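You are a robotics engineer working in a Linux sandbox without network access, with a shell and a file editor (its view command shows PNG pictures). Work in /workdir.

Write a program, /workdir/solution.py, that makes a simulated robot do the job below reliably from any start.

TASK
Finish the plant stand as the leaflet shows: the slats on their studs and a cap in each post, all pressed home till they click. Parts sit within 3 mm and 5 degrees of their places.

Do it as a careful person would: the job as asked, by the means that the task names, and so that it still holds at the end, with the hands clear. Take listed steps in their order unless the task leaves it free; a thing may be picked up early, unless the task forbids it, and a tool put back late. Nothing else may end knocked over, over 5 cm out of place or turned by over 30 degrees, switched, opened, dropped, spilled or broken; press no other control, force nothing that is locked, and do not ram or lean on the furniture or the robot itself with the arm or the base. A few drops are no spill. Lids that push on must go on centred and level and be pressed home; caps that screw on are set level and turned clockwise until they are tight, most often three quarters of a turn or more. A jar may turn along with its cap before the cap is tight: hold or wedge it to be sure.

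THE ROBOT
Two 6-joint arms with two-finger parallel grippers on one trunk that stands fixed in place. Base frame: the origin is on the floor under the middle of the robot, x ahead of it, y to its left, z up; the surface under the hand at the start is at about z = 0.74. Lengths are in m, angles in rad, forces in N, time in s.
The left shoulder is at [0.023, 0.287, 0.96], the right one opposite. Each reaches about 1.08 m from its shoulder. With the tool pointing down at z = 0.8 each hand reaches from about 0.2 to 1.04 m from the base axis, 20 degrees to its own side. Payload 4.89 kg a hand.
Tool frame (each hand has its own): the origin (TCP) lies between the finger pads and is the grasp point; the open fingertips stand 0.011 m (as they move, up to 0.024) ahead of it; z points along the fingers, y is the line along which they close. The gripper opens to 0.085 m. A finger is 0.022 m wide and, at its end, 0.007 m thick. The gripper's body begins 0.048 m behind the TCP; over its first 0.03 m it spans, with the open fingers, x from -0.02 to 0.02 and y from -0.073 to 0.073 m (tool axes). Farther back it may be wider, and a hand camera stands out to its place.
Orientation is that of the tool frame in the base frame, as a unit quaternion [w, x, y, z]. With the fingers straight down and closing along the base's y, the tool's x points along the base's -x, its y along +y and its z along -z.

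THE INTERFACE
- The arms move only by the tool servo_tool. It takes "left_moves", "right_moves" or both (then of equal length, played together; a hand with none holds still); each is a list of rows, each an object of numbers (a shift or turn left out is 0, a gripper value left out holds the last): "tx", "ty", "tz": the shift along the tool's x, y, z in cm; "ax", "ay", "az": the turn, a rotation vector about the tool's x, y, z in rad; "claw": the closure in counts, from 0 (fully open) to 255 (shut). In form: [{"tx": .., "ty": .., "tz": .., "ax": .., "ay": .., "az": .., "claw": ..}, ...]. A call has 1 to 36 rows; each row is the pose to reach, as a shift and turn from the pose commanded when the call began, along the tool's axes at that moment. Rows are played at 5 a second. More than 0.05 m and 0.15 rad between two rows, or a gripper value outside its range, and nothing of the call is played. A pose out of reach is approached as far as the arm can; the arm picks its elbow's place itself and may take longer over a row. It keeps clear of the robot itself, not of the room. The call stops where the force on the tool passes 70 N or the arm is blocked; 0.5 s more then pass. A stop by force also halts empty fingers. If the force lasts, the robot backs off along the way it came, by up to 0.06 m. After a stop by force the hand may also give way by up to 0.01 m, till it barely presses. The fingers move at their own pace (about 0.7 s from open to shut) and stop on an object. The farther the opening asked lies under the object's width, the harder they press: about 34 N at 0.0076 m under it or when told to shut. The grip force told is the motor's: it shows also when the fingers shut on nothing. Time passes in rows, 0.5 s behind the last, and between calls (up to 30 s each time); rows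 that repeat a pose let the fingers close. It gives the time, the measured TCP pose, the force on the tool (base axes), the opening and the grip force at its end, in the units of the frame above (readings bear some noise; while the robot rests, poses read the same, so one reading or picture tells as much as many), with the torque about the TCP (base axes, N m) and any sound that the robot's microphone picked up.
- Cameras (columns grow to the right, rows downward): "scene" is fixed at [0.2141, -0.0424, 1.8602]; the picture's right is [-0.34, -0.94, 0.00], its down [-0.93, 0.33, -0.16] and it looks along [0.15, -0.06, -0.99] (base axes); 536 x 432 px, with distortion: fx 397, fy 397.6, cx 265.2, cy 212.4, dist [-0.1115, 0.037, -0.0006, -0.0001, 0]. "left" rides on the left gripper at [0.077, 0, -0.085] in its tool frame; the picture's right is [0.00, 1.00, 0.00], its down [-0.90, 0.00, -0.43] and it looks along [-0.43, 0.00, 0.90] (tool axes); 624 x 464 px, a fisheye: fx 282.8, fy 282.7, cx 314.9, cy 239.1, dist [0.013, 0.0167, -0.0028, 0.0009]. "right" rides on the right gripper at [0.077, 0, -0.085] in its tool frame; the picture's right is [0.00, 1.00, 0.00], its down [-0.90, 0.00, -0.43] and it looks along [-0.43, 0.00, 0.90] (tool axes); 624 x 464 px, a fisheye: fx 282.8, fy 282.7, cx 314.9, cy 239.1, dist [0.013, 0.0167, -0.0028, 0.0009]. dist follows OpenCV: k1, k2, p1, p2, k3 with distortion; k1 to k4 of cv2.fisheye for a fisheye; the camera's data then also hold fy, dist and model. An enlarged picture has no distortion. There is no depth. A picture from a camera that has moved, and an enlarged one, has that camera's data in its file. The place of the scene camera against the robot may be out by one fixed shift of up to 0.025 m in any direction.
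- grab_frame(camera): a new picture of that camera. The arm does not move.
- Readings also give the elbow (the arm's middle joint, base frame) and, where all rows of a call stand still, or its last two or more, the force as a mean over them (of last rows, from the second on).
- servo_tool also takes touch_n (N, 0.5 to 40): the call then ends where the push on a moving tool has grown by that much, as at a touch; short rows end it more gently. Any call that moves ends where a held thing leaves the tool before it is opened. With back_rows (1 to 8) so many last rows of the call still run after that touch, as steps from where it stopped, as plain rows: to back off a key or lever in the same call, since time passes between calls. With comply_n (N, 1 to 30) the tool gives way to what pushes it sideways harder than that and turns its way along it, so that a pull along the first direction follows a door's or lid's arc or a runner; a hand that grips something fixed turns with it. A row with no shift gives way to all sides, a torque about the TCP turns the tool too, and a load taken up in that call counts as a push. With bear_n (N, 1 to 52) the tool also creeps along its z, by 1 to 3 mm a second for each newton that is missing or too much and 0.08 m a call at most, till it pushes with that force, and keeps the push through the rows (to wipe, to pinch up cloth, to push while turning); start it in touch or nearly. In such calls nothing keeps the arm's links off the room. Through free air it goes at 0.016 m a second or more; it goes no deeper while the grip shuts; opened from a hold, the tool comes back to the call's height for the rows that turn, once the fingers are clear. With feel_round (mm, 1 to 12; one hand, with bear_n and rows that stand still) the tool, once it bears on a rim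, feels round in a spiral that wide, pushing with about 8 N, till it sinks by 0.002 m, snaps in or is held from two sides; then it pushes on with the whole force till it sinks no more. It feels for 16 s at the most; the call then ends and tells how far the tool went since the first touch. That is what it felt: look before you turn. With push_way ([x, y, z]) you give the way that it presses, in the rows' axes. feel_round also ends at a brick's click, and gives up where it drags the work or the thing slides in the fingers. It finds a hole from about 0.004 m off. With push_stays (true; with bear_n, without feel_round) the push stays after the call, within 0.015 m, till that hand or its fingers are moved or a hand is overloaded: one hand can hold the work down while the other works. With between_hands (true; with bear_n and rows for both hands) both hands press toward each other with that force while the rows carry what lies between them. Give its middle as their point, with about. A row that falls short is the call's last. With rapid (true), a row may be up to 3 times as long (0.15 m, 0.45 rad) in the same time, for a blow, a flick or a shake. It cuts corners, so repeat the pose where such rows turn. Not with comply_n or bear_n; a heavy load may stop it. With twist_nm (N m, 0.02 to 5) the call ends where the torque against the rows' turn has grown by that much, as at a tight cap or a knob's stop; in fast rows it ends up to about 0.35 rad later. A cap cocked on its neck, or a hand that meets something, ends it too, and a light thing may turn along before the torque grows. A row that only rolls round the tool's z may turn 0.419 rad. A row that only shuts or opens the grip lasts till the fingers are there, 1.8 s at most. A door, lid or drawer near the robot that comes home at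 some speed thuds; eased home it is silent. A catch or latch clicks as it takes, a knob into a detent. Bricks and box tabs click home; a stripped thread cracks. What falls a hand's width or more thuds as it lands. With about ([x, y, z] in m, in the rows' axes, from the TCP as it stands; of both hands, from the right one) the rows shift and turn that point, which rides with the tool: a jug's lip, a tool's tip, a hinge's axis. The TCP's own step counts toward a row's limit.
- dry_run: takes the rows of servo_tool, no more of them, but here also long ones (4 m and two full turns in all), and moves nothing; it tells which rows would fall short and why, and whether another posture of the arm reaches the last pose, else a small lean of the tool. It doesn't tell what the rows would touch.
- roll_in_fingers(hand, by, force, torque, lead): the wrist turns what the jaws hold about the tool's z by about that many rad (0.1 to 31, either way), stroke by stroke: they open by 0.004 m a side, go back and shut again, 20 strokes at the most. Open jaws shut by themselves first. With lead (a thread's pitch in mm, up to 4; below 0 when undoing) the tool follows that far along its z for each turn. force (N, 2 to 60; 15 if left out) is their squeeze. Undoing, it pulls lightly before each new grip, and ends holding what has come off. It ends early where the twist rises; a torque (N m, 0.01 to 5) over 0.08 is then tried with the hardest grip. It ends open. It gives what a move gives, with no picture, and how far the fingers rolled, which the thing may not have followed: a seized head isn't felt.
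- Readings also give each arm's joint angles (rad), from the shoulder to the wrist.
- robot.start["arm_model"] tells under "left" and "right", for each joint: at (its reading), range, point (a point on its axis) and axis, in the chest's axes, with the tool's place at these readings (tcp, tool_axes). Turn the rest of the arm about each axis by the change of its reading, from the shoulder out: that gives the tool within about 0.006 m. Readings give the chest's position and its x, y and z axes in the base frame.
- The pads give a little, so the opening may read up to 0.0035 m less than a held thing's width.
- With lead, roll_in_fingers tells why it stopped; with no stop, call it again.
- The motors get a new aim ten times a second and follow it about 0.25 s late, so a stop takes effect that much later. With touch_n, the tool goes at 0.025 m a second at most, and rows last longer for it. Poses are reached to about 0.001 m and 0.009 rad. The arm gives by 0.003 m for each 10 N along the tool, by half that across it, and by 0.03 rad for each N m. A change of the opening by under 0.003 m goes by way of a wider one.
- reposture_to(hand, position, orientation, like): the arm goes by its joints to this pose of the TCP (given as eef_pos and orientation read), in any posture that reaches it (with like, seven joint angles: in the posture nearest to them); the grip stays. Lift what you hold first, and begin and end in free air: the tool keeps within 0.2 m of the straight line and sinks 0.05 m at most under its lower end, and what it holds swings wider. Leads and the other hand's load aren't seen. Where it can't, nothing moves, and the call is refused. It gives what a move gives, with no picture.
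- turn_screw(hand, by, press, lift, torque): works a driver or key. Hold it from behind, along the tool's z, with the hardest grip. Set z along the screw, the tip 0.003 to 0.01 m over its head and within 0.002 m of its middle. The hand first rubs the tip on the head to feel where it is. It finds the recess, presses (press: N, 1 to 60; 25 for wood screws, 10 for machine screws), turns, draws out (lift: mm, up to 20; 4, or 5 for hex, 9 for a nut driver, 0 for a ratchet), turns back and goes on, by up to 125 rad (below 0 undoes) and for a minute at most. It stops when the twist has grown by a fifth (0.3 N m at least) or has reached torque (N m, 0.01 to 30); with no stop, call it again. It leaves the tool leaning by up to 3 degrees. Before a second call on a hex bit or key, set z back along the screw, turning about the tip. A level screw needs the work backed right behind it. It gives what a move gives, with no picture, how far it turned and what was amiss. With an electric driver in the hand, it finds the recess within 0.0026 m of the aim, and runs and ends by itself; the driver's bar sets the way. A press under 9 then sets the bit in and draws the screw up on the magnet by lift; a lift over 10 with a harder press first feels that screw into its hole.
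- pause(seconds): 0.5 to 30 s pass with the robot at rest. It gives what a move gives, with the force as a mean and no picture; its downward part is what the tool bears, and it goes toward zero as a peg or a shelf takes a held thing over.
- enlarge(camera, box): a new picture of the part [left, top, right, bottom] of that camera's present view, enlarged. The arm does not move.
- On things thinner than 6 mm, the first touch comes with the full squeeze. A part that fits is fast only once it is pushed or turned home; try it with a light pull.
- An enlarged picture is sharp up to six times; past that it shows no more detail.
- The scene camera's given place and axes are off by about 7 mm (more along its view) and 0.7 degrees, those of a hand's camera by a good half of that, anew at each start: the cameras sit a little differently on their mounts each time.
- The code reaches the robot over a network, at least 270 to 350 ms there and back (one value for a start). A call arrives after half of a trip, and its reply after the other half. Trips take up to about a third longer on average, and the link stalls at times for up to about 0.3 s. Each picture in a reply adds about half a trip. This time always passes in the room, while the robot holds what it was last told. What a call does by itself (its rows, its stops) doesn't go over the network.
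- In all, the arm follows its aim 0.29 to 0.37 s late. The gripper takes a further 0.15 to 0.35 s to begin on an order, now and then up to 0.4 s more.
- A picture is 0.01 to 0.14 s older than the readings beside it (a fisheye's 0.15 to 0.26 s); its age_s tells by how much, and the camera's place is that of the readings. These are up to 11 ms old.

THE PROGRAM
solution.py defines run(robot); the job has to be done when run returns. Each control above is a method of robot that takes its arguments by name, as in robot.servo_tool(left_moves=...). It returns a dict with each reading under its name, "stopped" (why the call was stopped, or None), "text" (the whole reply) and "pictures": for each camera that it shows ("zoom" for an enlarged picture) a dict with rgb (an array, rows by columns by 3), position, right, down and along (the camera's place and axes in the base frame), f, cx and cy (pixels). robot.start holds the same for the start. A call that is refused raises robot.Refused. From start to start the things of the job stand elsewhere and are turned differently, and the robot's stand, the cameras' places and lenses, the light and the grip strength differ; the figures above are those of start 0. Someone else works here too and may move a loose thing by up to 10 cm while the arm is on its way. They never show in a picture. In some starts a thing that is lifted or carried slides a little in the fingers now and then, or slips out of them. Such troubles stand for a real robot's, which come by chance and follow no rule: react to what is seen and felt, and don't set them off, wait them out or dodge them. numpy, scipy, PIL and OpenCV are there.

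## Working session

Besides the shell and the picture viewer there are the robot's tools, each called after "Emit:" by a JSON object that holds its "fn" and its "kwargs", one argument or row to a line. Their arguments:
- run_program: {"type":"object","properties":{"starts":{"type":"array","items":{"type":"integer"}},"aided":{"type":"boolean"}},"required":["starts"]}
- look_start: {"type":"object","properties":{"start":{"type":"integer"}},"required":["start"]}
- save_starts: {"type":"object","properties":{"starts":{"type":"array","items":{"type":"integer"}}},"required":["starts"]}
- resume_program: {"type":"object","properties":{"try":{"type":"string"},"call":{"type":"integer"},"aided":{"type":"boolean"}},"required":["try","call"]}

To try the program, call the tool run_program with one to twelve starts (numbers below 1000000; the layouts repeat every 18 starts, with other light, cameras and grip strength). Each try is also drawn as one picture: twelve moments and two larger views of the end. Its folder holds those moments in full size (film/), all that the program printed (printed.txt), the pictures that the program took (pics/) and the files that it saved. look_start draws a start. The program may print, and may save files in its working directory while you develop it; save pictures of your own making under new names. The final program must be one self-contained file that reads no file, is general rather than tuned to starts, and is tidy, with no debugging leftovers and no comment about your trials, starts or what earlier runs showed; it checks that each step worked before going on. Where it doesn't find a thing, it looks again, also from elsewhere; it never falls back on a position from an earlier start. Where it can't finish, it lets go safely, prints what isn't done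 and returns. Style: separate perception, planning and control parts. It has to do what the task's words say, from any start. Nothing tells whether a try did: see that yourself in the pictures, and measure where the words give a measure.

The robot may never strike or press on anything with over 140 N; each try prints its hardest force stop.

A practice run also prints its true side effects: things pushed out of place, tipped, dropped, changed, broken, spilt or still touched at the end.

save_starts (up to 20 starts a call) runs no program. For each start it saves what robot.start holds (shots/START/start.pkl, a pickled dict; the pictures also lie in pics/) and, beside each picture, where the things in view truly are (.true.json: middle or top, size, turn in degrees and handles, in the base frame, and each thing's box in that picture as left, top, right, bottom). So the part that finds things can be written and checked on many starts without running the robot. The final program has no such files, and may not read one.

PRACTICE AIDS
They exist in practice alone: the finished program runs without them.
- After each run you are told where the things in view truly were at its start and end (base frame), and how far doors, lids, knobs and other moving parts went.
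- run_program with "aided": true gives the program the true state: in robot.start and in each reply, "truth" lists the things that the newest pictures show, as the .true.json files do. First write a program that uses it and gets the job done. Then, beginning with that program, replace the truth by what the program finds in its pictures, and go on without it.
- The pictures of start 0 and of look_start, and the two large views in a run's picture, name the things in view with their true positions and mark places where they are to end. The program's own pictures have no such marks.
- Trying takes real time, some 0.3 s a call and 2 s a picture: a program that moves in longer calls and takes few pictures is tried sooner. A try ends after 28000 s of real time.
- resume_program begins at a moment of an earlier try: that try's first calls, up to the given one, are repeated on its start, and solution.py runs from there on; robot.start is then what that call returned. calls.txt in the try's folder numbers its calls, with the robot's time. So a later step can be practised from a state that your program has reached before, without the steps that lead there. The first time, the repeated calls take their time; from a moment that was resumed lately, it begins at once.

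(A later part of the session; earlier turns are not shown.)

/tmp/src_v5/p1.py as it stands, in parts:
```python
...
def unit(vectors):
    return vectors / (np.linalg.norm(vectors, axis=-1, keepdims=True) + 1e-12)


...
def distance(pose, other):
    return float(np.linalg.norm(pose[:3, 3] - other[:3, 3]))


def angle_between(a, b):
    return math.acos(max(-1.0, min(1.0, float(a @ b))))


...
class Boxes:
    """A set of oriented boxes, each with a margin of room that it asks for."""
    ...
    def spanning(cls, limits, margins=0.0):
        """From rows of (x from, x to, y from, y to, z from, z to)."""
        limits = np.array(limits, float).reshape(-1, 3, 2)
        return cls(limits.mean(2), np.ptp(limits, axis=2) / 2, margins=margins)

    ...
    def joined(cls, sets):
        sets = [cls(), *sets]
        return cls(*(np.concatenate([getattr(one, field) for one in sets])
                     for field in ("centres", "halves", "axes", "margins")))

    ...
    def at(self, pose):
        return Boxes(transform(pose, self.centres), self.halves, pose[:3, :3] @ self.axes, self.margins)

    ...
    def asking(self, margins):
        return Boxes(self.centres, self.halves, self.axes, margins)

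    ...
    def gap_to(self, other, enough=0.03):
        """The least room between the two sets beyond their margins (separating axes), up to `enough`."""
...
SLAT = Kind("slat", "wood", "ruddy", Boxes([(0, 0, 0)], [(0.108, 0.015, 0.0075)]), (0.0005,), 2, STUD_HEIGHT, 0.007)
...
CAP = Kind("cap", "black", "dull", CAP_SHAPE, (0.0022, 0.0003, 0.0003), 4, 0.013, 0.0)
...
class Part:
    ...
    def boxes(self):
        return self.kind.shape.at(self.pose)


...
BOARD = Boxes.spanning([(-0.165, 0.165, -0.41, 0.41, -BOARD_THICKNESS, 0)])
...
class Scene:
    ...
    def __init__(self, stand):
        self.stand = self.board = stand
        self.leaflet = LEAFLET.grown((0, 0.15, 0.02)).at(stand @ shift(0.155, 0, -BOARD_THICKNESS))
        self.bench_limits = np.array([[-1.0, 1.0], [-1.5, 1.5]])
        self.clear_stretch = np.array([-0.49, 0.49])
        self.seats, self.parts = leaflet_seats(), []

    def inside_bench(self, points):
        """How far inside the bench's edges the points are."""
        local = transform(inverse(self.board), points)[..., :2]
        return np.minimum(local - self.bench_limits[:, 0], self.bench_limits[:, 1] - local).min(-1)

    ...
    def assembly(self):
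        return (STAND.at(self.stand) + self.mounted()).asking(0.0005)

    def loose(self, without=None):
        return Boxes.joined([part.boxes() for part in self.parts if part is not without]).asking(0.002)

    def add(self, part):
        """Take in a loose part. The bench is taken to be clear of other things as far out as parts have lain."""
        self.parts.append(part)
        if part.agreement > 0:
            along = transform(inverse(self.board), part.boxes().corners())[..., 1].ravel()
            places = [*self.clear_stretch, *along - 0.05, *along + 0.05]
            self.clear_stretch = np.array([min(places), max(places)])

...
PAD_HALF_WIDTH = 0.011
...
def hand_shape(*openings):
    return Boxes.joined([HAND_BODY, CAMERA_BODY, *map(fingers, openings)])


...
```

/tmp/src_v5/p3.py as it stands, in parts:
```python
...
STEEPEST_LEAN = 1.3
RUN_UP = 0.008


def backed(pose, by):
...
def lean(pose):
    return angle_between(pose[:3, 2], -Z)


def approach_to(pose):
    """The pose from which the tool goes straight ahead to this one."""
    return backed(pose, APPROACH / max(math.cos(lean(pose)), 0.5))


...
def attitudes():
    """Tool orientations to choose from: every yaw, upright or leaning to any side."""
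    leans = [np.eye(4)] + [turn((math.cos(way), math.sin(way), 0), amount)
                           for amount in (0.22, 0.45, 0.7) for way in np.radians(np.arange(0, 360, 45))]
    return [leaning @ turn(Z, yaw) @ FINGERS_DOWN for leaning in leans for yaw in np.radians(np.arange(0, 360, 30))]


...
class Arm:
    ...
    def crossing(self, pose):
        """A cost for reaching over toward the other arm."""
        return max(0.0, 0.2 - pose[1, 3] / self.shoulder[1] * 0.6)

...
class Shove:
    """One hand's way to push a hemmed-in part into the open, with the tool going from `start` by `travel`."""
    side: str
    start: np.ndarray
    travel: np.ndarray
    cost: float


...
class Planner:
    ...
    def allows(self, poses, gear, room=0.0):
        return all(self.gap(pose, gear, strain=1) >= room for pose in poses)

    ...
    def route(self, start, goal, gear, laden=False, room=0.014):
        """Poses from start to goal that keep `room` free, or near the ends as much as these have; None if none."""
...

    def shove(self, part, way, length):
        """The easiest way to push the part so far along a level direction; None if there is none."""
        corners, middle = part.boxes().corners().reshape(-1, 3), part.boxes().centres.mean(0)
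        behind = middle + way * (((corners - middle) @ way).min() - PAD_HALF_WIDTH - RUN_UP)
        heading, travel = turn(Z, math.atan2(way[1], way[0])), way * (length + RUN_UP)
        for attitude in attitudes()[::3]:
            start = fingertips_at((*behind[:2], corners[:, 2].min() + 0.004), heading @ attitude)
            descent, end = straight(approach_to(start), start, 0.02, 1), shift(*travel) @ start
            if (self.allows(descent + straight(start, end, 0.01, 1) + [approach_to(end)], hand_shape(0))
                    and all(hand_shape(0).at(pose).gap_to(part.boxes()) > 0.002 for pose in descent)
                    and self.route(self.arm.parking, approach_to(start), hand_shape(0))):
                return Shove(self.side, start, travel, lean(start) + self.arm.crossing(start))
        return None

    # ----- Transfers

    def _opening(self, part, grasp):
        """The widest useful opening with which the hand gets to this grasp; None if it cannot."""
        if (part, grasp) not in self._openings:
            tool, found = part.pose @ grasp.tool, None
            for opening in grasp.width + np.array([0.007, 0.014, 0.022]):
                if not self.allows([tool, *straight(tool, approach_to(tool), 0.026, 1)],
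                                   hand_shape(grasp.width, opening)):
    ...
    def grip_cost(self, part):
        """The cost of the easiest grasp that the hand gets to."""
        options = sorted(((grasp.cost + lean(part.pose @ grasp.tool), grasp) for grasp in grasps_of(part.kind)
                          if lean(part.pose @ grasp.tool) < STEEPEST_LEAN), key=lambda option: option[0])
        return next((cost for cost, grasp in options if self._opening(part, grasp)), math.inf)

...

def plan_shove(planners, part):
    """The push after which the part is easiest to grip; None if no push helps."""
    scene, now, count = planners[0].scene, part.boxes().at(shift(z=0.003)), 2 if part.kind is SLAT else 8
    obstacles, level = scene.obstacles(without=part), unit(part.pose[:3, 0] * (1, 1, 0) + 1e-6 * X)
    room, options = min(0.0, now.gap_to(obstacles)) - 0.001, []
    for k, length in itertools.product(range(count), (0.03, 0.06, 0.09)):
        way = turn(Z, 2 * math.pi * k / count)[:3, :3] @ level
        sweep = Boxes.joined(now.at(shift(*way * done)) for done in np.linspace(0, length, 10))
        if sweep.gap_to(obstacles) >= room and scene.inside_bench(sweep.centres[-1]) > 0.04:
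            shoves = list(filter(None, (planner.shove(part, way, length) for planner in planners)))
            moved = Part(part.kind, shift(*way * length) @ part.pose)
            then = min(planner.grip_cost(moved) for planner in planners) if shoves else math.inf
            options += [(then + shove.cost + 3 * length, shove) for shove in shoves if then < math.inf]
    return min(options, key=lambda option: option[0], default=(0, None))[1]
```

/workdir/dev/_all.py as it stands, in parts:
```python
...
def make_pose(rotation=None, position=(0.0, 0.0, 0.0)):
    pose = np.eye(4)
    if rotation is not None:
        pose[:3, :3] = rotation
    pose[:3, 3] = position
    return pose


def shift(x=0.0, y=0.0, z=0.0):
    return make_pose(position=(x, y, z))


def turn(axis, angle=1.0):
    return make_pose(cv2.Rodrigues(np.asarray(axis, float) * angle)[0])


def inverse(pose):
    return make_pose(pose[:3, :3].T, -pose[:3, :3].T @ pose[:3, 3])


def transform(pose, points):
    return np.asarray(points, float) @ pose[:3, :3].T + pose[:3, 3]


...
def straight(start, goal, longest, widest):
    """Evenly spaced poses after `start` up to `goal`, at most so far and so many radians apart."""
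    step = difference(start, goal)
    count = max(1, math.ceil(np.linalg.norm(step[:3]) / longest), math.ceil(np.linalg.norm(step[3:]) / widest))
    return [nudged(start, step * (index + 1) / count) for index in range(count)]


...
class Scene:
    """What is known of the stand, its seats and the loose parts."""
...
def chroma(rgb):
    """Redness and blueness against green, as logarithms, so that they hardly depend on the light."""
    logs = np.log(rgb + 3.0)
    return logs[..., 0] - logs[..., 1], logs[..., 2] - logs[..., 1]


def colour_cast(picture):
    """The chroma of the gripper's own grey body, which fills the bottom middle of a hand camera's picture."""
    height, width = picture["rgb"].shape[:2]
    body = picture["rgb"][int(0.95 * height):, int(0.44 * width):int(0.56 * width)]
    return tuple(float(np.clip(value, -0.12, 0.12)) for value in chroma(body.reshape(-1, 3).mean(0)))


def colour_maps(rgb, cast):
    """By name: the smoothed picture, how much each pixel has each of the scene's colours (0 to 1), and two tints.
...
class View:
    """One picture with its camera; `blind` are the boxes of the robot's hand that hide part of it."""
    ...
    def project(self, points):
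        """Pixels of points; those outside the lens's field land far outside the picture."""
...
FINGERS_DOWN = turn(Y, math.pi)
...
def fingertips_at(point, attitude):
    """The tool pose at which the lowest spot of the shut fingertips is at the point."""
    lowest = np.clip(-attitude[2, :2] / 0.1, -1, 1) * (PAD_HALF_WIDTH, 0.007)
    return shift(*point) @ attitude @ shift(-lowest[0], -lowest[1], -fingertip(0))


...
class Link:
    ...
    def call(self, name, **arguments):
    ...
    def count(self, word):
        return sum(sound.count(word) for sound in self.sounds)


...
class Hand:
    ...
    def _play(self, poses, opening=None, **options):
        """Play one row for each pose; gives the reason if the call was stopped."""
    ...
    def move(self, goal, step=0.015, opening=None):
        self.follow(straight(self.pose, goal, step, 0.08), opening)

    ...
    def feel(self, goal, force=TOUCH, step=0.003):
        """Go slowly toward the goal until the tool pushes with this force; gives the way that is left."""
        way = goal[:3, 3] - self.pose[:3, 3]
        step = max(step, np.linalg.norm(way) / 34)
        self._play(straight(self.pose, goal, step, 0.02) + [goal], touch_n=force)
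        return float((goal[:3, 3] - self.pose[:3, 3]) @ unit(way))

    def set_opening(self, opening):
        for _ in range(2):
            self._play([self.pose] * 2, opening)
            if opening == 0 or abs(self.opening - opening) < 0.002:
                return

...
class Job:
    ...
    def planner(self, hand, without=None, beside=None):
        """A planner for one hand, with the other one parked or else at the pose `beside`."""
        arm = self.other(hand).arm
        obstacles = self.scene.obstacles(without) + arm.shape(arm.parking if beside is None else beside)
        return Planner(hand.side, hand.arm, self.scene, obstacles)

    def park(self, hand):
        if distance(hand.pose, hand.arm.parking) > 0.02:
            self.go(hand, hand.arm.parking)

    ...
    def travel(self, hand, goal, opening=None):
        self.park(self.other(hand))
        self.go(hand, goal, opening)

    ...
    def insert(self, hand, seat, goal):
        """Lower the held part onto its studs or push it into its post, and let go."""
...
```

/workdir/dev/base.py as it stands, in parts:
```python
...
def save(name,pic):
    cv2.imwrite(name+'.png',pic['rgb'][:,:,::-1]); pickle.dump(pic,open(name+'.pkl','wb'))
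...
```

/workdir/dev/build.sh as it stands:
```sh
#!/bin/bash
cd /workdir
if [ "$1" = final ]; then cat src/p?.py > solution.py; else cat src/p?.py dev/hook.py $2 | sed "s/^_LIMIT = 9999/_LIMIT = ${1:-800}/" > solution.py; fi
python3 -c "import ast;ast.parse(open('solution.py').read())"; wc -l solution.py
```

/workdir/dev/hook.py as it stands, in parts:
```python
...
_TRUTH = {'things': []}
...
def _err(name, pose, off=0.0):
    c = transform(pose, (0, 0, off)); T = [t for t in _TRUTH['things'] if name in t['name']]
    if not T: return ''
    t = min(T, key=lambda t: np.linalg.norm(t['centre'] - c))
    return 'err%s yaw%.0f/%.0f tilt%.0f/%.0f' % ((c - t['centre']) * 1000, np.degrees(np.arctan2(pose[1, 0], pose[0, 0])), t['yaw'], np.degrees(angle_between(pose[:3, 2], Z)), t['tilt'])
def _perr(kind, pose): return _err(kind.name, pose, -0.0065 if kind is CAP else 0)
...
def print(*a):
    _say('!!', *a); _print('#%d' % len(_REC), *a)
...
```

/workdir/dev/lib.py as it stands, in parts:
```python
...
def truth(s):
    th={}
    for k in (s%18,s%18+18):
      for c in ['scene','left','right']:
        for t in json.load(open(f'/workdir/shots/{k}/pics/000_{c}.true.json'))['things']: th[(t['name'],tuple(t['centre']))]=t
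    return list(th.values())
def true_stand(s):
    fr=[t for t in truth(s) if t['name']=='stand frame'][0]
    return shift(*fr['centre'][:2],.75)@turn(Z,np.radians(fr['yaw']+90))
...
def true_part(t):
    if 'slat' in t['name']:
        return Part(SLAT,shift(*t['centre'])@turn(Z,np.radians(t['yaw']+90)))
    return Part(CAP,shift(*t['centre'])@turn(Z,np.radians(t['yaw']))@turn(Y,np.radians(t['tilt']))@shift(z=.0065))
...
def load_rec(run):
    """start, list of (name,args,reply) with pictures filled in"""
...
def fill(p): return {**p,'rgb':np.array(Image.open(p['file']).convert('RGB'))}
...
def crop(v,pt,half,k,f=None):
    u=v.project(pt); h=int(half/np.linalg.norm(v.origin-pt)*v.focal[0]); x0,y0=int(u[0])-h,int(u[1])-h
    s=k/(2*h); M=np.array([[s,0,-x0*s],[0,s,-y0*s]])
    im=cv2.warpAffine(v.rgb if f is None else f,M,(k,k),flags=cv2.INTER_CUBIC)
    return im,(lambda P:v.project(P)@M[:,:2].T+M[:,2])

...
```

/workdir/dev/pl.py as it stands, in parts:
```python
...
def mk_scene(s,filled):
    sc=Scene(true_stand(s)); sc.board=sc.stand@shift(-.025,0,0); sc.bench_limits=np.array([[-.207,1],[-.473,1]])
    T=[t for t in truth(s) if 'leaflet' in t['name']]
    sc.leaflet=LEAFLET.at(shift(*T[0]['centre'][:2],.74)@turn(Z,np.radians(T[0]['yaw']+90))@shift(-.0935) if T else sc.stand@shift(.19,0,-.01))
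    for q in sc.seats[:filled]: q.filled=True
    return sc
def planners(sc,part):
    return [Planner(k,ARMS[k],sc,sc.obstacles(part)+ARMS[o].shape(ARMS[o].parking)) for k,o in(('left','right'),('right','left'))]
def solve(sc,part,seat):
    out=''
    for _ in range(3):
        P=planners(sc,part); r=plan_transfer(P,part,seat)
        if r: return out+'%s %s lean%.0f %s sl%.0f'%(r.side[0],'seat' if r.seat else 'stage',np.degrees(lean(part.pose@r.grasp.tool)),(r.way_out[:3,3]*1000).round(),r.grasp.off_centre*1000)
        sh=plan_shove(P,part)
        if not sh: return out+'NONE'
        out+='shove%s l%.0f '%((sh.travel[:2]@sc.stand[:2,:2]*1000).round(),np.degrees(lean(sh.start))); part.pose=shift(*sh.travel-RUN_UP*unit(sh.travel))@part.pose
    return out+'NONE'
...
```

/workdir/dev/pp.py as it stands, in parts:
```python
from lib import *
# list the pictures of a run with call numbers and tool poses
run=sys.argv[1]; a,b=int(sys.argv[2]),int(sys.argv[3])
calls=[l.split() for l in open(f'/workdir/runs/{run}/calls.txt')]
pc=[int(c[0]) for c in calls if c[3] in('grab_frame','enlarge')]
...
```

```bash
cd /workdir; cat > dev/x_drag.py <<'E'


# ----- dev only: does a part follow the fingertips that rest on it?
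def _things(job):
    job.link.call("grab_frame", camera="scene")
    return [t for t in _TRUTH['things'] if 'slat' in t['name'] or 'cap' in t['name']]
def _run(robot):
    job = Job(robot); T = robot.start['truth']
    fr = [t for t in T if t['name'] == 'stand frame'][0]
    st = shift(*fr['centre'][:2], .75) @ turn(Z, np.radians(fr['yaw'] + 90))
    sc = job.scene = Scene(st); sc.board = st @ shift(-.025)
    loc = lambda t: transform(inverse(st), t['centre'])
    T = _things(job)
    slats = sorted((t for t in T if 'slat' in t['name']), key=lambda t: loc(t)[1])
    caps = [t for t in T if 'cap' in t['name']]
    for t in T: print(t['name'], loc(t) * 1000, t['yaw'], t['tilt'])
    tests = [(slats[-1], (0, .03, 0), 4, 0, 0), (slats[-1], (-.04, 0, 0), 4, 0, .45), (slats[-1], (0, -.02, 0), 2, -.04, 0), (slats[0], (0, -.03, 0), 6, .03, .7)]
    tests += [(c, (0, .025, 0), f, 0, l) for c, f, l in zip(caps, (2, 4, 2, 4), (0, 0, .45, .45))]
    for t, way, force, off, ln in tests:
        t = min((u for u in _things(job) if u['name'] == t['name']), key=lambda u: np.linalg.norm(np.array(u['centre']) - t['centre']))
        c = np.array(t['centre']); hand = job.hands['left' if c[1] > 0 else 'right']
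        top = c + st[:3, 0] * off + Z * (.0075 if 'slat' in t['name'] else .011)
        att = make_pose(st[:3, :3]) @ turn(Y, -ln) @ FINGERS_DOWN
        pose = fingertips_at(top, att); way = st[:3, :3] @ way
        try:
            job.travel(hand, shift(z=.03) @ pose, opening=0); hand.set_opening(0)
            left = hand.feel(shift(z=-.008) @ pose, force=2, step=0.003)
            p0 = hand.pose
            hand._play([p0] * 2 + straight(p0, shift(*way) @ p0, .003, 1), bear_n=force, push_way=(-Z @ p0[:3, :3]).tolist())
            f = hand.link.readings[hand.side + '_contact_force']; d = (hand.pose - p0)[:3, 3] @ st[:3, :3]
            hand.move(shift(z=.04) @ hand.pose, step=.008)
            job.park(hand)
            u = min((u for u in _things(job) if u['name'] == t['name']), key=lambda u: np.linalg.norm(np.array(u['centre']) - c - way / 2))
            print(t['name'], 'F', force, 'off', off, 'lean', ln, 'left %.1f' % (left * 1000), 'tool', d * 1000, 'f', f, 'part', (loc(u) - loc(t)) * 1000, 'yaw', t['yaw'], u['yaw'], 'tilt', t['tilt'], u['tilt'])
        except Setback as e: print(e)
E
dev/build.sh 300 dev/x_drag.py
```

```text
2246 solution.py
```

Emit:
{"fn": "run_program", "kwargs": {
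  "starts": [2],
  "aided": true
}}

```text
start 2: the program ran to its end; ended at 149 s after 61 calls; force stops 0; side effects: none; picture: runs/018_start2/film.png
truly, at the start (base frame, m): wooden slat middle [0.54, 0.235, 0.757], turned -90.0 degrees; wooden slat middle [0.59, 0.3, 0.757], turned -96.0 degrees; wooden slat middle [0.54, 0.365, 0.757], turned -90.0 degrees; wooden slat middle [0.54, -0.255, 0.757], turned -90.0 degrees; wooden slat middle [0.54, -0.32, 0.757], turned -90.0 degrees; wooden slat middle [0.54, -0.385, 0.757], turned -90.0 degrees; square tube cap middle [0.574, 0.433, 0.751], turned 89.0 degrees; square tube cap middle [0.352, 0.319, 0.761], turned -70.0 degrees; square tube cap middle [0.371, 0.428, 0.752], turned 9.0 degrees; square tube cap middle [0.31, -0.122, 0.752], turned 92.0 degrees; square tube cap middle [0.57, -0.459, 0.751], turned -107.0 degrees; square tube cap middle [0.621, -0.435, 0.751], turned -151.0 degrees; stand frame middle [0.53, -0.01, 0.823], turned -90.0 degrees; stand parts board middle [0.505, -0.01, 0.745], turned -90.0 degrees; stand leaflet middle [0.826, -0.05, 0.873], turned -81.0 degrees; red tape gun middle [0.514, 0.564, 0.769], turned 10.0 degrees
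truly, at the end (base frame, m): wooden slat middle [0.54, 0.235, 0.757], turned -90.0 degrees; wooden slat middle [0.59, 0.3, 0.757], turned -96.0 degrees; wooden slat middle [0.501, 0.383, 0.757], turned -86.0 degrees; wooden slat middle [0.54, -0.255, 0.757], turned -90.0 degrees; wooden slat middle [0.54, -0.32, 0.757], turned -90.0 degrees; wooden slat middle [0.54, -0.413, 0.757], turned -92.0 degrees; square tube cap middle [0.574, 0.457, 0.751], turned 89.0 degrees; square tube cap middle [0.352, 0.344, 0.761], turned -70.0 degrees; square tube cap middle [0.371, 0.428, 0.752], turned 9.0 degrees; square tube cap middle [0.31, -0.123, 0.752], turned 93.0 degrees; square tube cap middle [0.57, -0.459, 0.751], turned -107.0 degrees; square tube cap middle [0.619, -0.447, 0.751], turned -162.0 degrees; red tape gun middle [0.514, 0.564, 0.769], turned 10.0 degrees
truly, parts that move: fittings carton right wall turns from 90 (shut) to 0 (open) degrees: 2 at the start, 2 to 2 on the way, 2 at the end; fittings carton right top flap turns from 90 (shut) to 0 (open) degrees: -0 at the start, -0 to -0 on the way, -0 at the end; fittings carton right bottom flap turns from 90 (shut) to 0 (open) degrees: -0 at the start, -0 to -0 on the way, -0 at the end; fittings carton back top flap turns from 90 (shut) to 0 (open) degrees: 0 at the start, 0 to 0 on the way, 0 at the end
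#1 wooden slat [ 10. 245.   7.] -90.0 0
#1 wooden slat [ 60. 310.   7.] -96.0 0
#1 wooden slat [ 10. 375.   7.] -90.0 0
#1 wooden slat [  10. -245.    7.] -90.0 0
#1 wooden slat [  10. -310.    7.] -90.0 0
#1 wooden slat [  10. -375.    7.] -90.0 0
#1 square tube cap [ 44. 443.   1.] 89.0 0
#1 square tube cap [-178.  329.   11.] -70.0 0
#1 square tube cap [-159.  438.    2.] 9.0 77
#1 square tube cap [-220. -112.    2.] 92.0 77
#1 square tube cap [  40. -449.    1.] -107.0 0
#1 square tube cap [  91. -425.    1.] -151.0 0
#10 wooden slat F 4 off 0 lean 0 left 8.1 tool [ 0.  29.1 -0.1] f [0.4, -1.7, 3.3] part [ 0. 28.  0.] yaw -90.0 -89.0 tilt 0 0
#18 wooden slat F 4 off 0 lean 0.45 left 7.7 tool [-39.6   0.3   0.1] f [2.3, 0.1, 5.3] part [-40.   0.   0.] yaw -89.0 -89.0 tilt 0 0
#26 wooden slat F 2 off -0.04 lean 0 left 7.9 tool [  0.2 -20.5   0. ] f [0.3, -0.3, 1.1] part [  1. -10.   0.] yaw -89.0 -86.0 tilt 0 0
#34 wooden slat F 6 off 0.03 lean 0.7 left 8.0 tool [ -0.4 -28.8   0. ] f [0.0, 2.8, 4.4] part [  0. -28.   0.] yaw -90.0 -92.0 tilt 0 0
#42 square tube cap F 2 off 0 lean 0 left 7.5 tool [-0.2 24.1 -0.1] f [0.1, -0.8, 2.6] part [ 0. 24.  0.] yaw 89.0 89.0 tilt 0 0
#50 square tube cap F 4 off 0 lean 0 left 7.5 tool [ 0.3 25.4  0.3] f [-0.4, -1.4, 2.4] part [ 0. 25.  0.] yaw -70.0 -70.0 tilt 0 0
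#51 there is no free way for the left hand
#61 square tube cap F 4 off 0 lean 0.45 left 9.0 tool [ 0.1 25.9  1.1] f [0.2, -0.1, -0.8] part [ 0. -1.  0.] yaw 92.0 93.0 tilt 77 77
calls 61
```

```bash
cd /workdir; cat runs/017_start11/printed.txt | cut -c1-120 | awk '{k=$0; sub(/^#[0-9]+ /,"",k); if(k!=p) print; p=k}'; grep -n "TEST\|find_fallen\|admit\|has_dropped.*True" runs/017_start11/log.txt | cut -c1-170 | sed -n 14,90p
```

```text
#88 low slat 1: there is no way to take that slat
#104 low slat 1: the slat has left the fingers
#202 high slat 1: the fingers met something on their way to the slat
#266 high slat 3: there is no way to take that slat
#382 cap 3: the cap has left the fingers
#1217 Not mounted: high slat 3, cap 6
calls 1217
50:@@ TEST push cap [523.4 -83.7 766.9] [ 0.7 -0.7  0. ] 0.04411648634813713 2
76:@@ TEST drop low slat 1 [-5.2 12.6 12.3]
89:#116 admit slat [735.4 -44.8 798.7] ag0.81 True err[ 1.4 -0.8 -1.3] yaw124/-144 tilt23/23 
90:#116 find_fallen slat [728.4 -45.9 789.6] +1 (3s)
134:#175 admit slat [ 556.3 -280.8  756.9] ag0.99 True err[ 1.3 -1.8 -0.1] yaw-45/-135 tilt0/0 
161:#208 admit slat [ 487.7 -281.5  757.1] ag0.76 True err[-0.3 -0.5  0.1] yaw-43/-134 tilt0/0 
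321:@@ TEST drop cap 3 [28.1 -8.8 10.3]
335:#391 find_fallen cap [ 787.9 -145.3  789.6] +0 (13s)
364:#441 admit cap [1045.5  154.8  917.1] ag0.59 True err[135.5 194.5  83.1] yaw-149/135 tilt99/0 
365:#441 find_fallen cap [917.4 298.8 789.6] +1 (3s)
442:#569 admit slat [869.4  35.7 757.3] ag0.83 True err[-0.6 -0.3  0.3] yaw-45/-135 tilt0/0 
459:#614 admit cap [1050.5  132.9  912.8] ag0.67 True err[135.7 181.3  75. ] yaw-59/137 tilt65/0 
460:#614 find_fallen cap [917.4 298.8 789.6] +1 (3s)
478:#659 admit cap [ 877.8 -199.   767.1] ag0.00 True err[ 16.8 -20.    9.6] yaw0/96 tilt0/0 
508:#725 admit cap [1044.2  154.5  919.2] ag0.57 True err[134.4 194.5  89.1] yaw-93/137 tilt139/0 
509:#725 find_fallen cap [917.4 298.8 789.6] +1 (3s)
532:#784 admit cap [1045.2  146.7  908.6] ag0.68 True err[134.6 193.   79.7] yaw176/137 tilt158/0 
533:#784 find_fallen cap [917.4 298.8 789.6] +1 (3s)
549:#829 admit cap [ 877.8 -199.   767.1] ag0.00 True err[ 16.8 -20.    9.6] yaw0/96 tilt0/0 
579:#895 admit cap [1046.9  150.5  924.2] ag0.56 True err[136.9 189.2  92.9] yaw-103/137 tilt124/0 
580:#895 find_fallen cap [917.4 298.8 789.6] +1 (4s)
597:#940 admit cap [ 877.8 -199.   767.1] ag0.00 True err[ 16.8 -20.    9.6] yaw0/96 tilt0/0 
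620:#992 admit cap [ 877.8 -199.   767.1] ag0.00 True err[ 16.8 -20.    9.6] yaw0/96 tilt0/0 
651:#1058 admit cap [1049.4  138.5  915.6] ag0.65 True err[134.5 186.7  77.5] yaw-70/137 tilt61/0 
652:#1058 find_fallen cap [917.4 298.8 789.6] +1 (3s)
670:#1103 admit cap [ 879.2 -200.4  767.1] ag0.00 True err[ 18.2 -21.4   9.6] yaw0/96 tilt0/0 
681:#1125 admit slat [869.2  35.5 757.1] ag0.88 True err[-0.8 -0.5  0.1] yaw-45/-135 tilt0/0 
688:#1145 admit cap [ 749.8 -365.9  762.9] ag0.58 True err[  68.7  -70.1 -133.6] yaw-50/136 tilt77/0 
722:#1206 admit cap [1043.8  155.8  912.6] ag0.65 True err[133.4 201.2  83.9] yaw-180/137 tilt166/0 
723:#1206 find_fallen cap [917.4 298.8 789.6] +1 (4s)
```

```bash
cd /workdir; python3 dev/pp.py 017_start11 383 392 4; cp /tmp/a.png /tmp/b.png; python3 dev/pp.py 017_start11 655 672 4;  sed -n 326,337p runs/017_start11/log.txt | cut -c1-200; sed -n 474,486p runs/017_start11/log.txt | cut -c1-200; python3 - <<'E'
from PIL import Image
a,b=Image.open('/tmp/b.png'),Image.open('/tmp/a.png')
W=Image.new('RGB',(1860,a.height+b.height)); W.paste(a,(0,0)); W.paste(b,(0,a.height)); W.save('/tmp/a.png')
E
```

```text
384 436_right.png [ 0.759 -0.183  0.992] z [ 0.16  0.15 -0.98] y [0.85 0.49 0.21]
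387 440_right.png [ 0.819 -0.17   0.992] z [-0.15  0.15 -0.98] y [-0.99 -0.01  0.15]
389 442_right.png [ 0.658 -0.139  0.951] z [ 0.64 -0.   -0.76] y [-0.66  0.5  -0.56]
391 444_right.png [ 0.794 -0.276  0.95 ] z [ 0.01  0.64 -0.77] y [-0.5   0.66  0.55]
659 721_left.png [0.847 0.1   0.952] z [ 0.   -0.65 -0.76] y [1. 0. 0.]
664 727_zoom.png [ 0.871 -0.233  0.912] z [ 0.16  0.15 -0.98] y [0.49 0.85 0.21]
667 730_zoom.png [ 0.861 -0.174  0.913] z [ 0.   -0.22 -0.98] y [ 0.5  -0.85  0.19]
671 734_zoom.png [ 0.868 -0.181  0.914] z [ 0.  0. -1.] y [-0.87 -0.5  -0.  ]
#391 measure_part    cap [ 865.7 -175.   767.1] ag0.31/0.00 n286 [ 853.4 -175.3] z752.9 tilt77 err[-2.9 -0.5  0.4] yaw139/96 tilt77/0 
#391 measure_part    cap [ 851.6 -192.   767.1] ag0.35/0.00 n278 [ 852.6 -175.9] z752.9 tilt77 err[-3.6 -1.1  0.4] yaw140/96 tilt77/0 
#391 measure_part    cap [1042.5 -139.7  767.1] ag0.28/0.00 n253 [1036.2 -135.9] z763.6 tilt34 err[130.6 -91.2 -76.8] yaw9/135 tilt34/0 
#391 measure_part    cap [ 875.6 -196.2  767.1] ag0.34/0.00 n256 [ 862.4 -180.2] z757.0 tilt0 err[ 1.4 -1.2 -0.5] yaw12/96 tilt0/0 
#391 update_parts 1 slats 3 caps (5s)
#391 has_dropped_in cap 3 False 
#391 has_dropped_in cap 4 False 
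#391 has_dropped_in cap 5 False 
#391 has_dropped_in cap 6 False 
#391 find_fallen cap [ 787.9 -145.3  789.6] +0 (13s)
#396 measure_part    slat [868.9  33.3 757. ] ag0.71/0.64 n146 [868.6  34. ] z757.1 tilt0 err[ 0.6 -1.   0.1] yaw-46/-136 tilt0/0 
#396 update_parts 1 slats 3 caps 
#648 update_parts 1 slats 0 caps 
#652 update_parts 1 slats 0 caps 
#659 measure_part    slat [870.5  35.4 757.2] ag0.75/0.80 n295 [870.   35.6] z757.1 tilt0 err[ 0.  -0.4  0.1] yaw-45/-135 tilt0/0 
#659 measure_part    cap [ 877.8 -199.   767.1] ag0.45/0.00 n103 [ 878.6 -200.1] z752.9 tilt77 err[ 12.5 -17.3   0.4] yaw-37/96 tilt77/0 
#659 admit cap [ 877.8 -199.   767.1] ag0.00 True err[ 16.8 -20.    9.6] yaw0/96 tilt0/0 
#659 update_parts 1 slats 1 caps 
#667 measure_part    cap [ 877.8 -199.   767.1] ag0.11/0.00 n191 [ 862.8 -183.3] z744.1 tilt180 err[ 1.8 -4.3 -0.4] yaw-98/96 tilt180/0 
#671 measure_part    cap [ 877.8 -199.   767.1] ag0.24/0.00 n288 [ 861.7 -180.9] z754.2 tilt180 err[ 0.7 -1.9  9.7] yaw-168/96 tilt180/0 
#674 measure_part    cap [ 877.8 -199.   767.1] ag0.12/0.00 n384 [ 861.7 -184.3] z744.1 tilt180 err[ 0.7 -5.3 -0.4] yaw-94/96 tilt180/0 
#674 measure_part    cap [ 877.8 -199.   767.1] ag0.12/0.00 n384 [ 861.7 -184.3] z744.1 tilt180 err[ 0.7 -5.3 -0.4] yaw-94/96 tilt180/0 
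#674 measure_part    slat [870.   35.6 757.1] ag0.00/0.00 n0 [870.   35.6] z757.1 tilt0  
#674 measure_part    cap [ 858.  -176.4  767.1] ag0.25/0.00 n502 [ 867.3 -171. ] z752.9 tilt77 err[0.8 4.8 0.4] yaw30/96 tilt77/0 
#674 measure_part    cap [ 875.  -190.5  767.1] ag0.26/0.00 n502 [ 867.3 -171. ] z752.9 tilt77 err[0.8 4.8 0.4] yaw30/96 tilt77/0 
```

View /tmp/a.png

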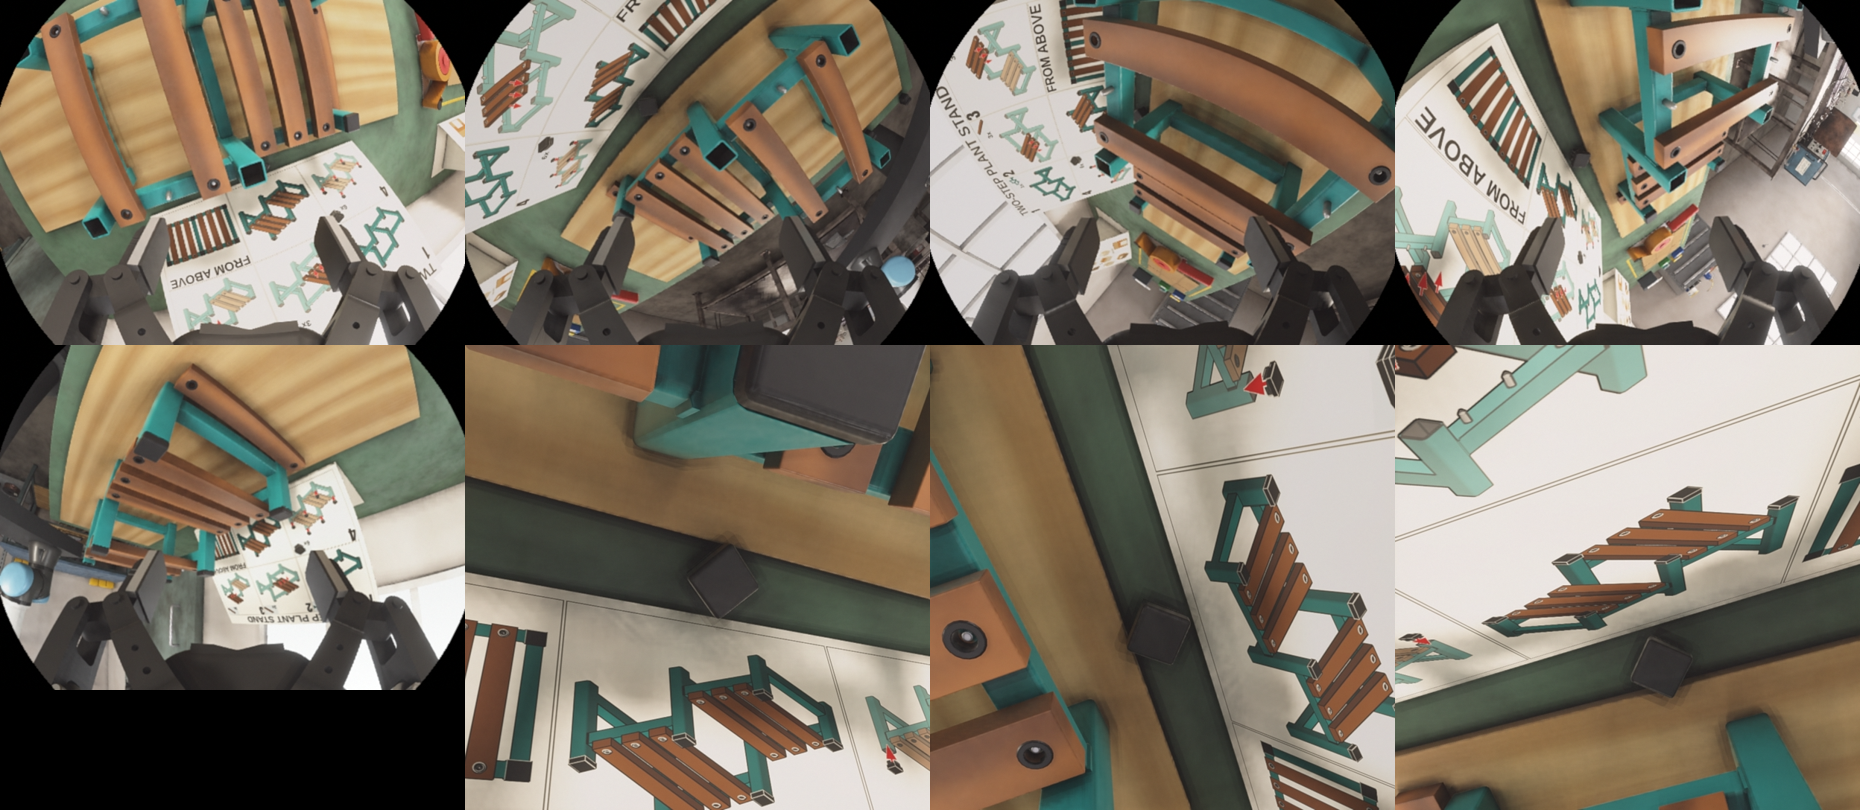

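```bash
cd /workdir; cat > /tmp/q.py <<'E'
import sys; sys.path.insert(0,'/workdir/dev')
from lib import *
start,R=load_rec('017_start11'); cast={k:colour_cast(fill(start['pictures'][k])) for k in('left','right')}; print(cast)
rows=[]
for n in (387,664,667,671):
    name,a,r=R[n-1]; p=fill(list(r['pictures'].values())[0]); v=View(p,np.zeros(6),cast[a['camera']])
    t=min((t for t in r['truth'] if 'cap' in t['name']),key=lambda t:np.linalg.norm(np.array(t['centre'])-(.861,-.18,.75))); c=np.array(t['centre'])
    M=dict(colour_maps(v.rgb,v.cast)); st=true_stand(11)
    for nm,pt in (('cap',c+(0,0,.011)),('strip',c+st[:3,1]*.035-(0,0,.011)),('strip',c-st[:3,1]*.035-(0,0,.011))):
        u=v.project(pt).round().astype(int); rgb=v.rgb[u[1]-2:u[1]+3,u[0]-2:u[0]+3].reshape(-1,3).mean(0)
        print(n,a['camera'],nm,rgb.round(),(np.array(chroma(rgb))-v.cast).round(3),'black %.2f dull %.2f'%(M['black'][u[1],u[0]],M['dull'][u[1],u[0]]))
    ims=[crop(v,c,.05,300,f)[0] for f in(np.clip(v.rgb*2.5,0,255).astype(np.uint8),np.dstack([(M['black']*255).astype(np.uint8)]*3),np.dstack([np.clip((M['dull']+4.2)*100,0,255).astype(np.uint8)]*3))]
    rows.append(np.vstack(ims))
Image.fromarray(np.hstack(rows)).save('/tmp/a.png')
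E
python3 /tmp/q.py
```

```text
{'left': (0.05377165980289522, -0.038215337768380486), 'right': (0.08817477151251563, -0.07376870521702994)}
387 right cap [52. 48. 47.] [-0.02  0.05] black 1.00 dull -1.95
387 right strip [61. 67. 56.] [-0.178 -0.096] black 0.00 dull -2.88
387 right strip [51. 53. 46.] [-0.132 -0.058] black 0.38 dull -2.43
664 right cap [56. 52. 52.] [-0.028  0.067] black 1.00 dull -2.08
664 right strip [64. 72. 61.] [-0.189 -0.079] black 0.00 dull -2.95
664 right strip [58. 61. 54.] [-0.137 -0.05 ] black 0.36 dull -2.54
667 right cap [47. 44. 44.] [-0.023  0.061] black 1.00 dull -1.96
667 right strip [58. 65. 54.] [-0.198 -0.098] black 0.00 dull -2.96
667 right strip [51. 54. 47.] [-0.14  -0.061] black 0.24 dull -2.52
671 right cap [53. 50. 50.] [-0.04   0.069] black 1.00 dull -2.09
671 right strip [69. 78. 65.] [-0.202 -0.098] black 0.00 dull -3.09
671 right strip [55. 58. 51.] [-0.139 -0.047] black 0.35 dull -2.52
```

View /tmp/a.png

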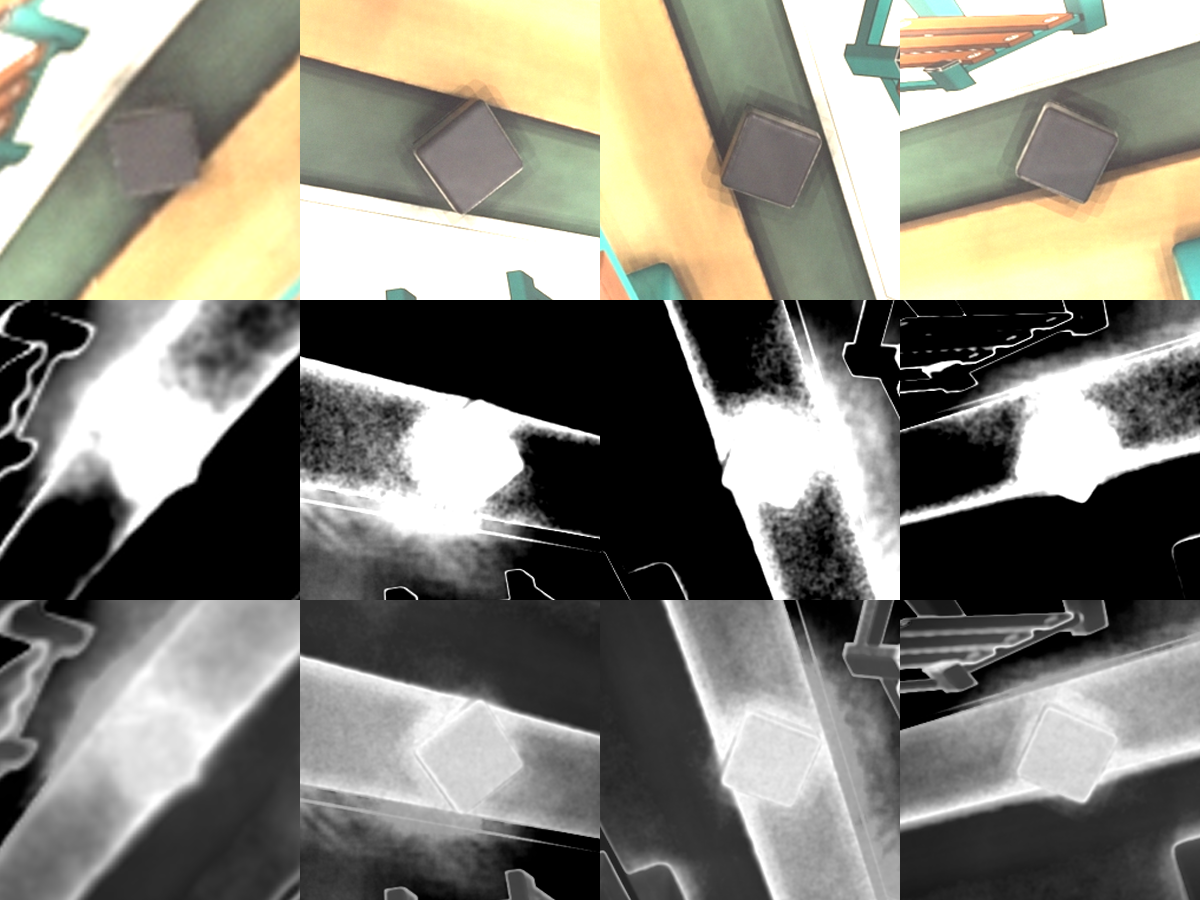

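```bash
cd /workdir; python3 - <<'E'
import re
def sub(f,a,b):
    s=open(f).read(); assert s.count(a)==1,(f,a,s.count(a)); open(f,'w').write(s.replace(a,b))
sub('src/p1.py',"self.clear_stretch = np.array([-0.49, 0.49])","self.clear_stretch = np.array([-1, 1]) * (BOARD.halves[0, 1] + 0.1)")
sub('src/p1.py',"*along - 0.05, *along + 0.05]","*along - 0.006, *along + 0.006]")
sub('src/p3.py','''    """One hand's way to push a hemmed-in part into the open, with the tool going from `start` by `travel`."""
    side: str
    start: np.ndarray
    travel: np.ndarray
    cost: float
''','''    """One hand's way to slide a hemmed-in part into the open, with the tool going from `start` by `travel`."""
    side: str
    start: np.ndarray
    travel: np.ndarray
    from_behind: bool     # or else the fingertips bear on its top and draw it along
    cost: float


def shoving_spots(part, way):
    """Where the shut fingertips can set about sliding a part along `way`, as (point, whether it is behind the part)."""
    corners, middle = part.boxes().corners().reshape(-1, 3), part.boxes().centres.mean(0)
    if np.abs(part.pose[2, :3]).max() > 0.99:
        for along in (0, 0.035, -0.035, 0.07, -0.07) if part.kind is SLAT else (0,):
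            yield (*(middle + along * part.pose[:3, 0])[:2], corners[:, 2].max()), False
    if part.kind is CAP or abs(way @ part.pose[:3, 1]) < 0.1:
        behind = middle + way * (((corners - middle) @ way).min() - PAD_HALF_WIDTH - RUN_UP)
        yield (*behind[:2], corners[:, 2].min() + 0.004), True
''')
s=open('src/p3.py').read()
a=s.index('    def shove(self, part, way, length):'); b=s.index('    # ----- Transfers')
s=s[:a]+'''    def shove(self, part, way, length):
        """The easiest way to slide the part so far along a level direction; None if there is none."""
        heading, gear = turn(Z, math.atan2(way[1], way[0])), hand_shape(0)
        for (point, from_behind), attitude in itertools.product(shoving_spots(part, way), attitudes()[::3]):
            start, travel = fingertips_at(point, heading @ attitude), way * (length + from_behind * RUN_UP)
            end = shift(*travel) @ start
            if not self.allows([start, end, approach_to(end)], gear):
                continue
            descent = straight(approach_to(start), start, 0.02, 1)
            if (self.allows(descent + straight(start, end, 0.01, 1), gear)
                    and not (from_behind and any(gear.at(pose).gap_to(part.boxes()) < 0.002 for pose in descent))
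                    and self.route(self.arm.parking, approach_to(start), gear)):
                return Shove(self.side, start, travel, from_behind, lean(start) + self.arm.crossing(start))
        return None

'''+s[b:]
a=s.index('def plan_shove(')
s=s[:a]+'''def plan_shove(planners, part):
    """The shove after which the part is easiest to grip; None if none helps."""
    scene, now = planners[0].scene, part.boxes().at(shift(z=0.003))
    obstacles, level = scene.obstacles(without=part), part.pose[:3, 0] if part.kind is SLAT else scene.board[:3, 0]
    room, options = min(0.0, now.gap_to(obstacles)) - 0.001, []
    for angle in np.radians(np.arange(0, 360, 45)):
        way = turn(Z, angle)[:3, :3] @ unit(level * (1, 1, 0) + 1e-6 * X)
        for length in SHOVE_LENGTHS:
            sweep = Boxes.joined(now.at(shift(*way * done)) for done in np.arange(length, 0, -0.01))
            if sweep.gap_to(obstacles) < room or scene.inside_bench(sweep.centres[0]) < 0.04:
                break
            shoves = list(filter(None, (planner.shove(part, way, length) for planner in planners)))
            if not shoves:
                break
            then = min(planner.grip_cost(Part(part.kind, shift(*way * length) @ part.pose)) for planner in planners)
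            options += [(then + shove.cost + 5 * length, shove) for shove in shoves if then < math.inf]
    return min(options, key=lambda option: option[0], default=(0, None))[1]
'''
s=s.replace("RUN_UP = 0.008\n","RUN_UP = 0.008\nSHOVE_LENGTHS = (0.03, 0.06, 0.1, 0.16, 0.24)\n")
open('src/p3.py','w').write(s)
E
sed -i 's/part.pose=shift(\*sh.travel-RUN_UP\*unit(sh.travel))@part.pose/part.pose=shift(*sh.travel-sh.from_behind*RUN_UP*unit(sh.travel))@part.pose; sc.parts.remove(part); sc.add(part)/; s/out+=.shove%s l%.0f .%(/out+=("push" if sh.from_behind else "drag")+"%s l%.0f "%(/' dev/pl.py
cat > dev/mc.py <<'E'
from pl import *
# the other person's moves, at random: is there a plan, and would the hand meet the tape gun?
GUN=Boxes.spanning([(-.15,-.03,.53,.57,-.01,.045),(-.04,.12,.528,.63,-.01,.045)])
def lying_parts(s): return [true_part(t) for t in truth(s) if 'slat' in t['name'] or 'cap' in t['name']]
seed=int(sys.argv[1]); N=int(sys.argv[2]); rng=np.random.default_rng(seed); done=0
while done<N:
    s=int(rng.integers(18)); P=[]
    for p in lying_parts(s):
        if all(distance(p.pose,q.pose)>.005 for q in P): P.append(p)
    S=[p for p in P if p.kind is SLAT]; C=[p for p in P if p.kind is CAP]
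    part=(S if rng.random()<.6 else C); part=part[rng.integers(len(part))]
    n=int(rng.integers(6)) if part.kind is SLAT else 6+int(rng.integers(6))
    sc=mk_scene(s,n)
    for K,k in((S,6-n),(C,min(6,12-n))):
        keep=[part]*(part in K)+[K[i] for i in rng.permutation(len(K)) if K[i] is not part]
        for p in keep[:max(k,0)]: p.agreement=1; sc.add(p)
    a=rng.uniform(0,2*np.pi); d=rng.uniform(.05,.1); sc.parts.remove(part); part.pose=shift(d*np.cos(a),d*np.sin(a))@part.pose
    b=part.boxes(); c=transform(inverse(sc.board),b.centres[0]); low=b.corners()[...,2].min()
    onb=(np.abs(c[:2])<BOARD.halves[0,:2]-.005).all()
    if onb!=(low>.745) or sc.inside_bench(b.centres[0])<.012: continue
    if b.at(shift(z=.002)).gap_to((sc.assembly()+sc.loose()+sc.leaflet+GUN.at(sc.stand)+BOARD.at(sc.board)).asking(0)[:-1 if onb else None])<.002: continue
    sc.add(part); done+=1; t=time.time(); loc=(transform(inverse(sc.stand),part.pose[:3,3])*1000).round(); tilt=np.degrees(angle_between(part.pose[:3,2],Z))
    r=solve(sc,part,sc.seats[n])
    print(s,part.kind.name,n,loc,'tilt%.0f'%tilt,r,'%.0fs'%(time.time()-t),flush=True)
E
(timeout 560 python3 dev/mc.py 1 400 > /tmp/mc1.txt 2>&1 &) ; timeout 560 python3 dev/mc.py 2 400 > /tmp/mc2.txt 2>&1; cat /tmp/mc1.txt /tmp/mc2.txt | wc -l; grep -h "drag\|push\|NONE\|Error" /tmp/mc1.txt /tmp/mc2.txt
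```

```text
384
14 slat 0 [ 28. 269.   7.] tilt0 drag[ -1. -30.] l0 l seat lean0 [ 0.  0. 30.] sl0 11s
13 cap 6 [-88. 125.  17.] tilt0 NONE 17s
6 slat 2 [-147.  466.   -3.] tilt0 drag[-21. -21.] l0 l seat lean0 [ 0.  0. 30.] sl0 14s
6 slat 5 [-87. 501.  -3.] tilt0 drag[ -0. -60.] l26 l seat lean0 [ 0.  0. 30.] sl30 16s
14 cap 9 [-55.  47.  17.] tilt0 NONE 17s
15 cap 7 [-86.  31.  17.] tilt0 NONE 14s
9 slat 2 [  53. -203.    7.] tilt0 drag[ -0. -30.] l26 r seat lean0 [ 0.  0. 30.] sl0 17s
6 slat 4 [-165.  510.   -3.] tilt0 drag[ -0. -60.] l26 l seat lean0 [ 0.  0. 30.] sl0 12s
14 cap 8 [ -74. -135.   17.] tilt0 NONE 16s
6 cap 11 [-91.  53.  17.] tilt0 NONE 16s
16 slat 5 [ -38. -205.    7.] tilt0 drag[ -0. -30.] l26 r seat lean0 [ 0.  0. 30.] sl0 20s
16 slat 1 [  6. 344.   7.] tilt0 drag[160.   0.] l0 l seat lean0 [ 0.  0. 30.] sl0 12s
0 slat 1 [  59. -210.    7.] tilt0 drag[ -0. -30.] l26 r seat lean0 [ 0.  0. 30.] sl0 15s
8 slat 0 [117. 500.  -3.] tilt0 drag[-45. -39.] l26 l seat lean0 [ 0.  0. 30.] sl0 25s
12 cap 9 [ -90. -107.   17.] tilt0 NONE 19s
7 slat 4 [-26. 492.  -3.] tilt0 drag[ -4. -30.] l0 l seat lean0 [ 0.  0. 30.] sl30 19s
13 cap 10 [-101.  136.   17.] tilt0 NONE 19s
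```

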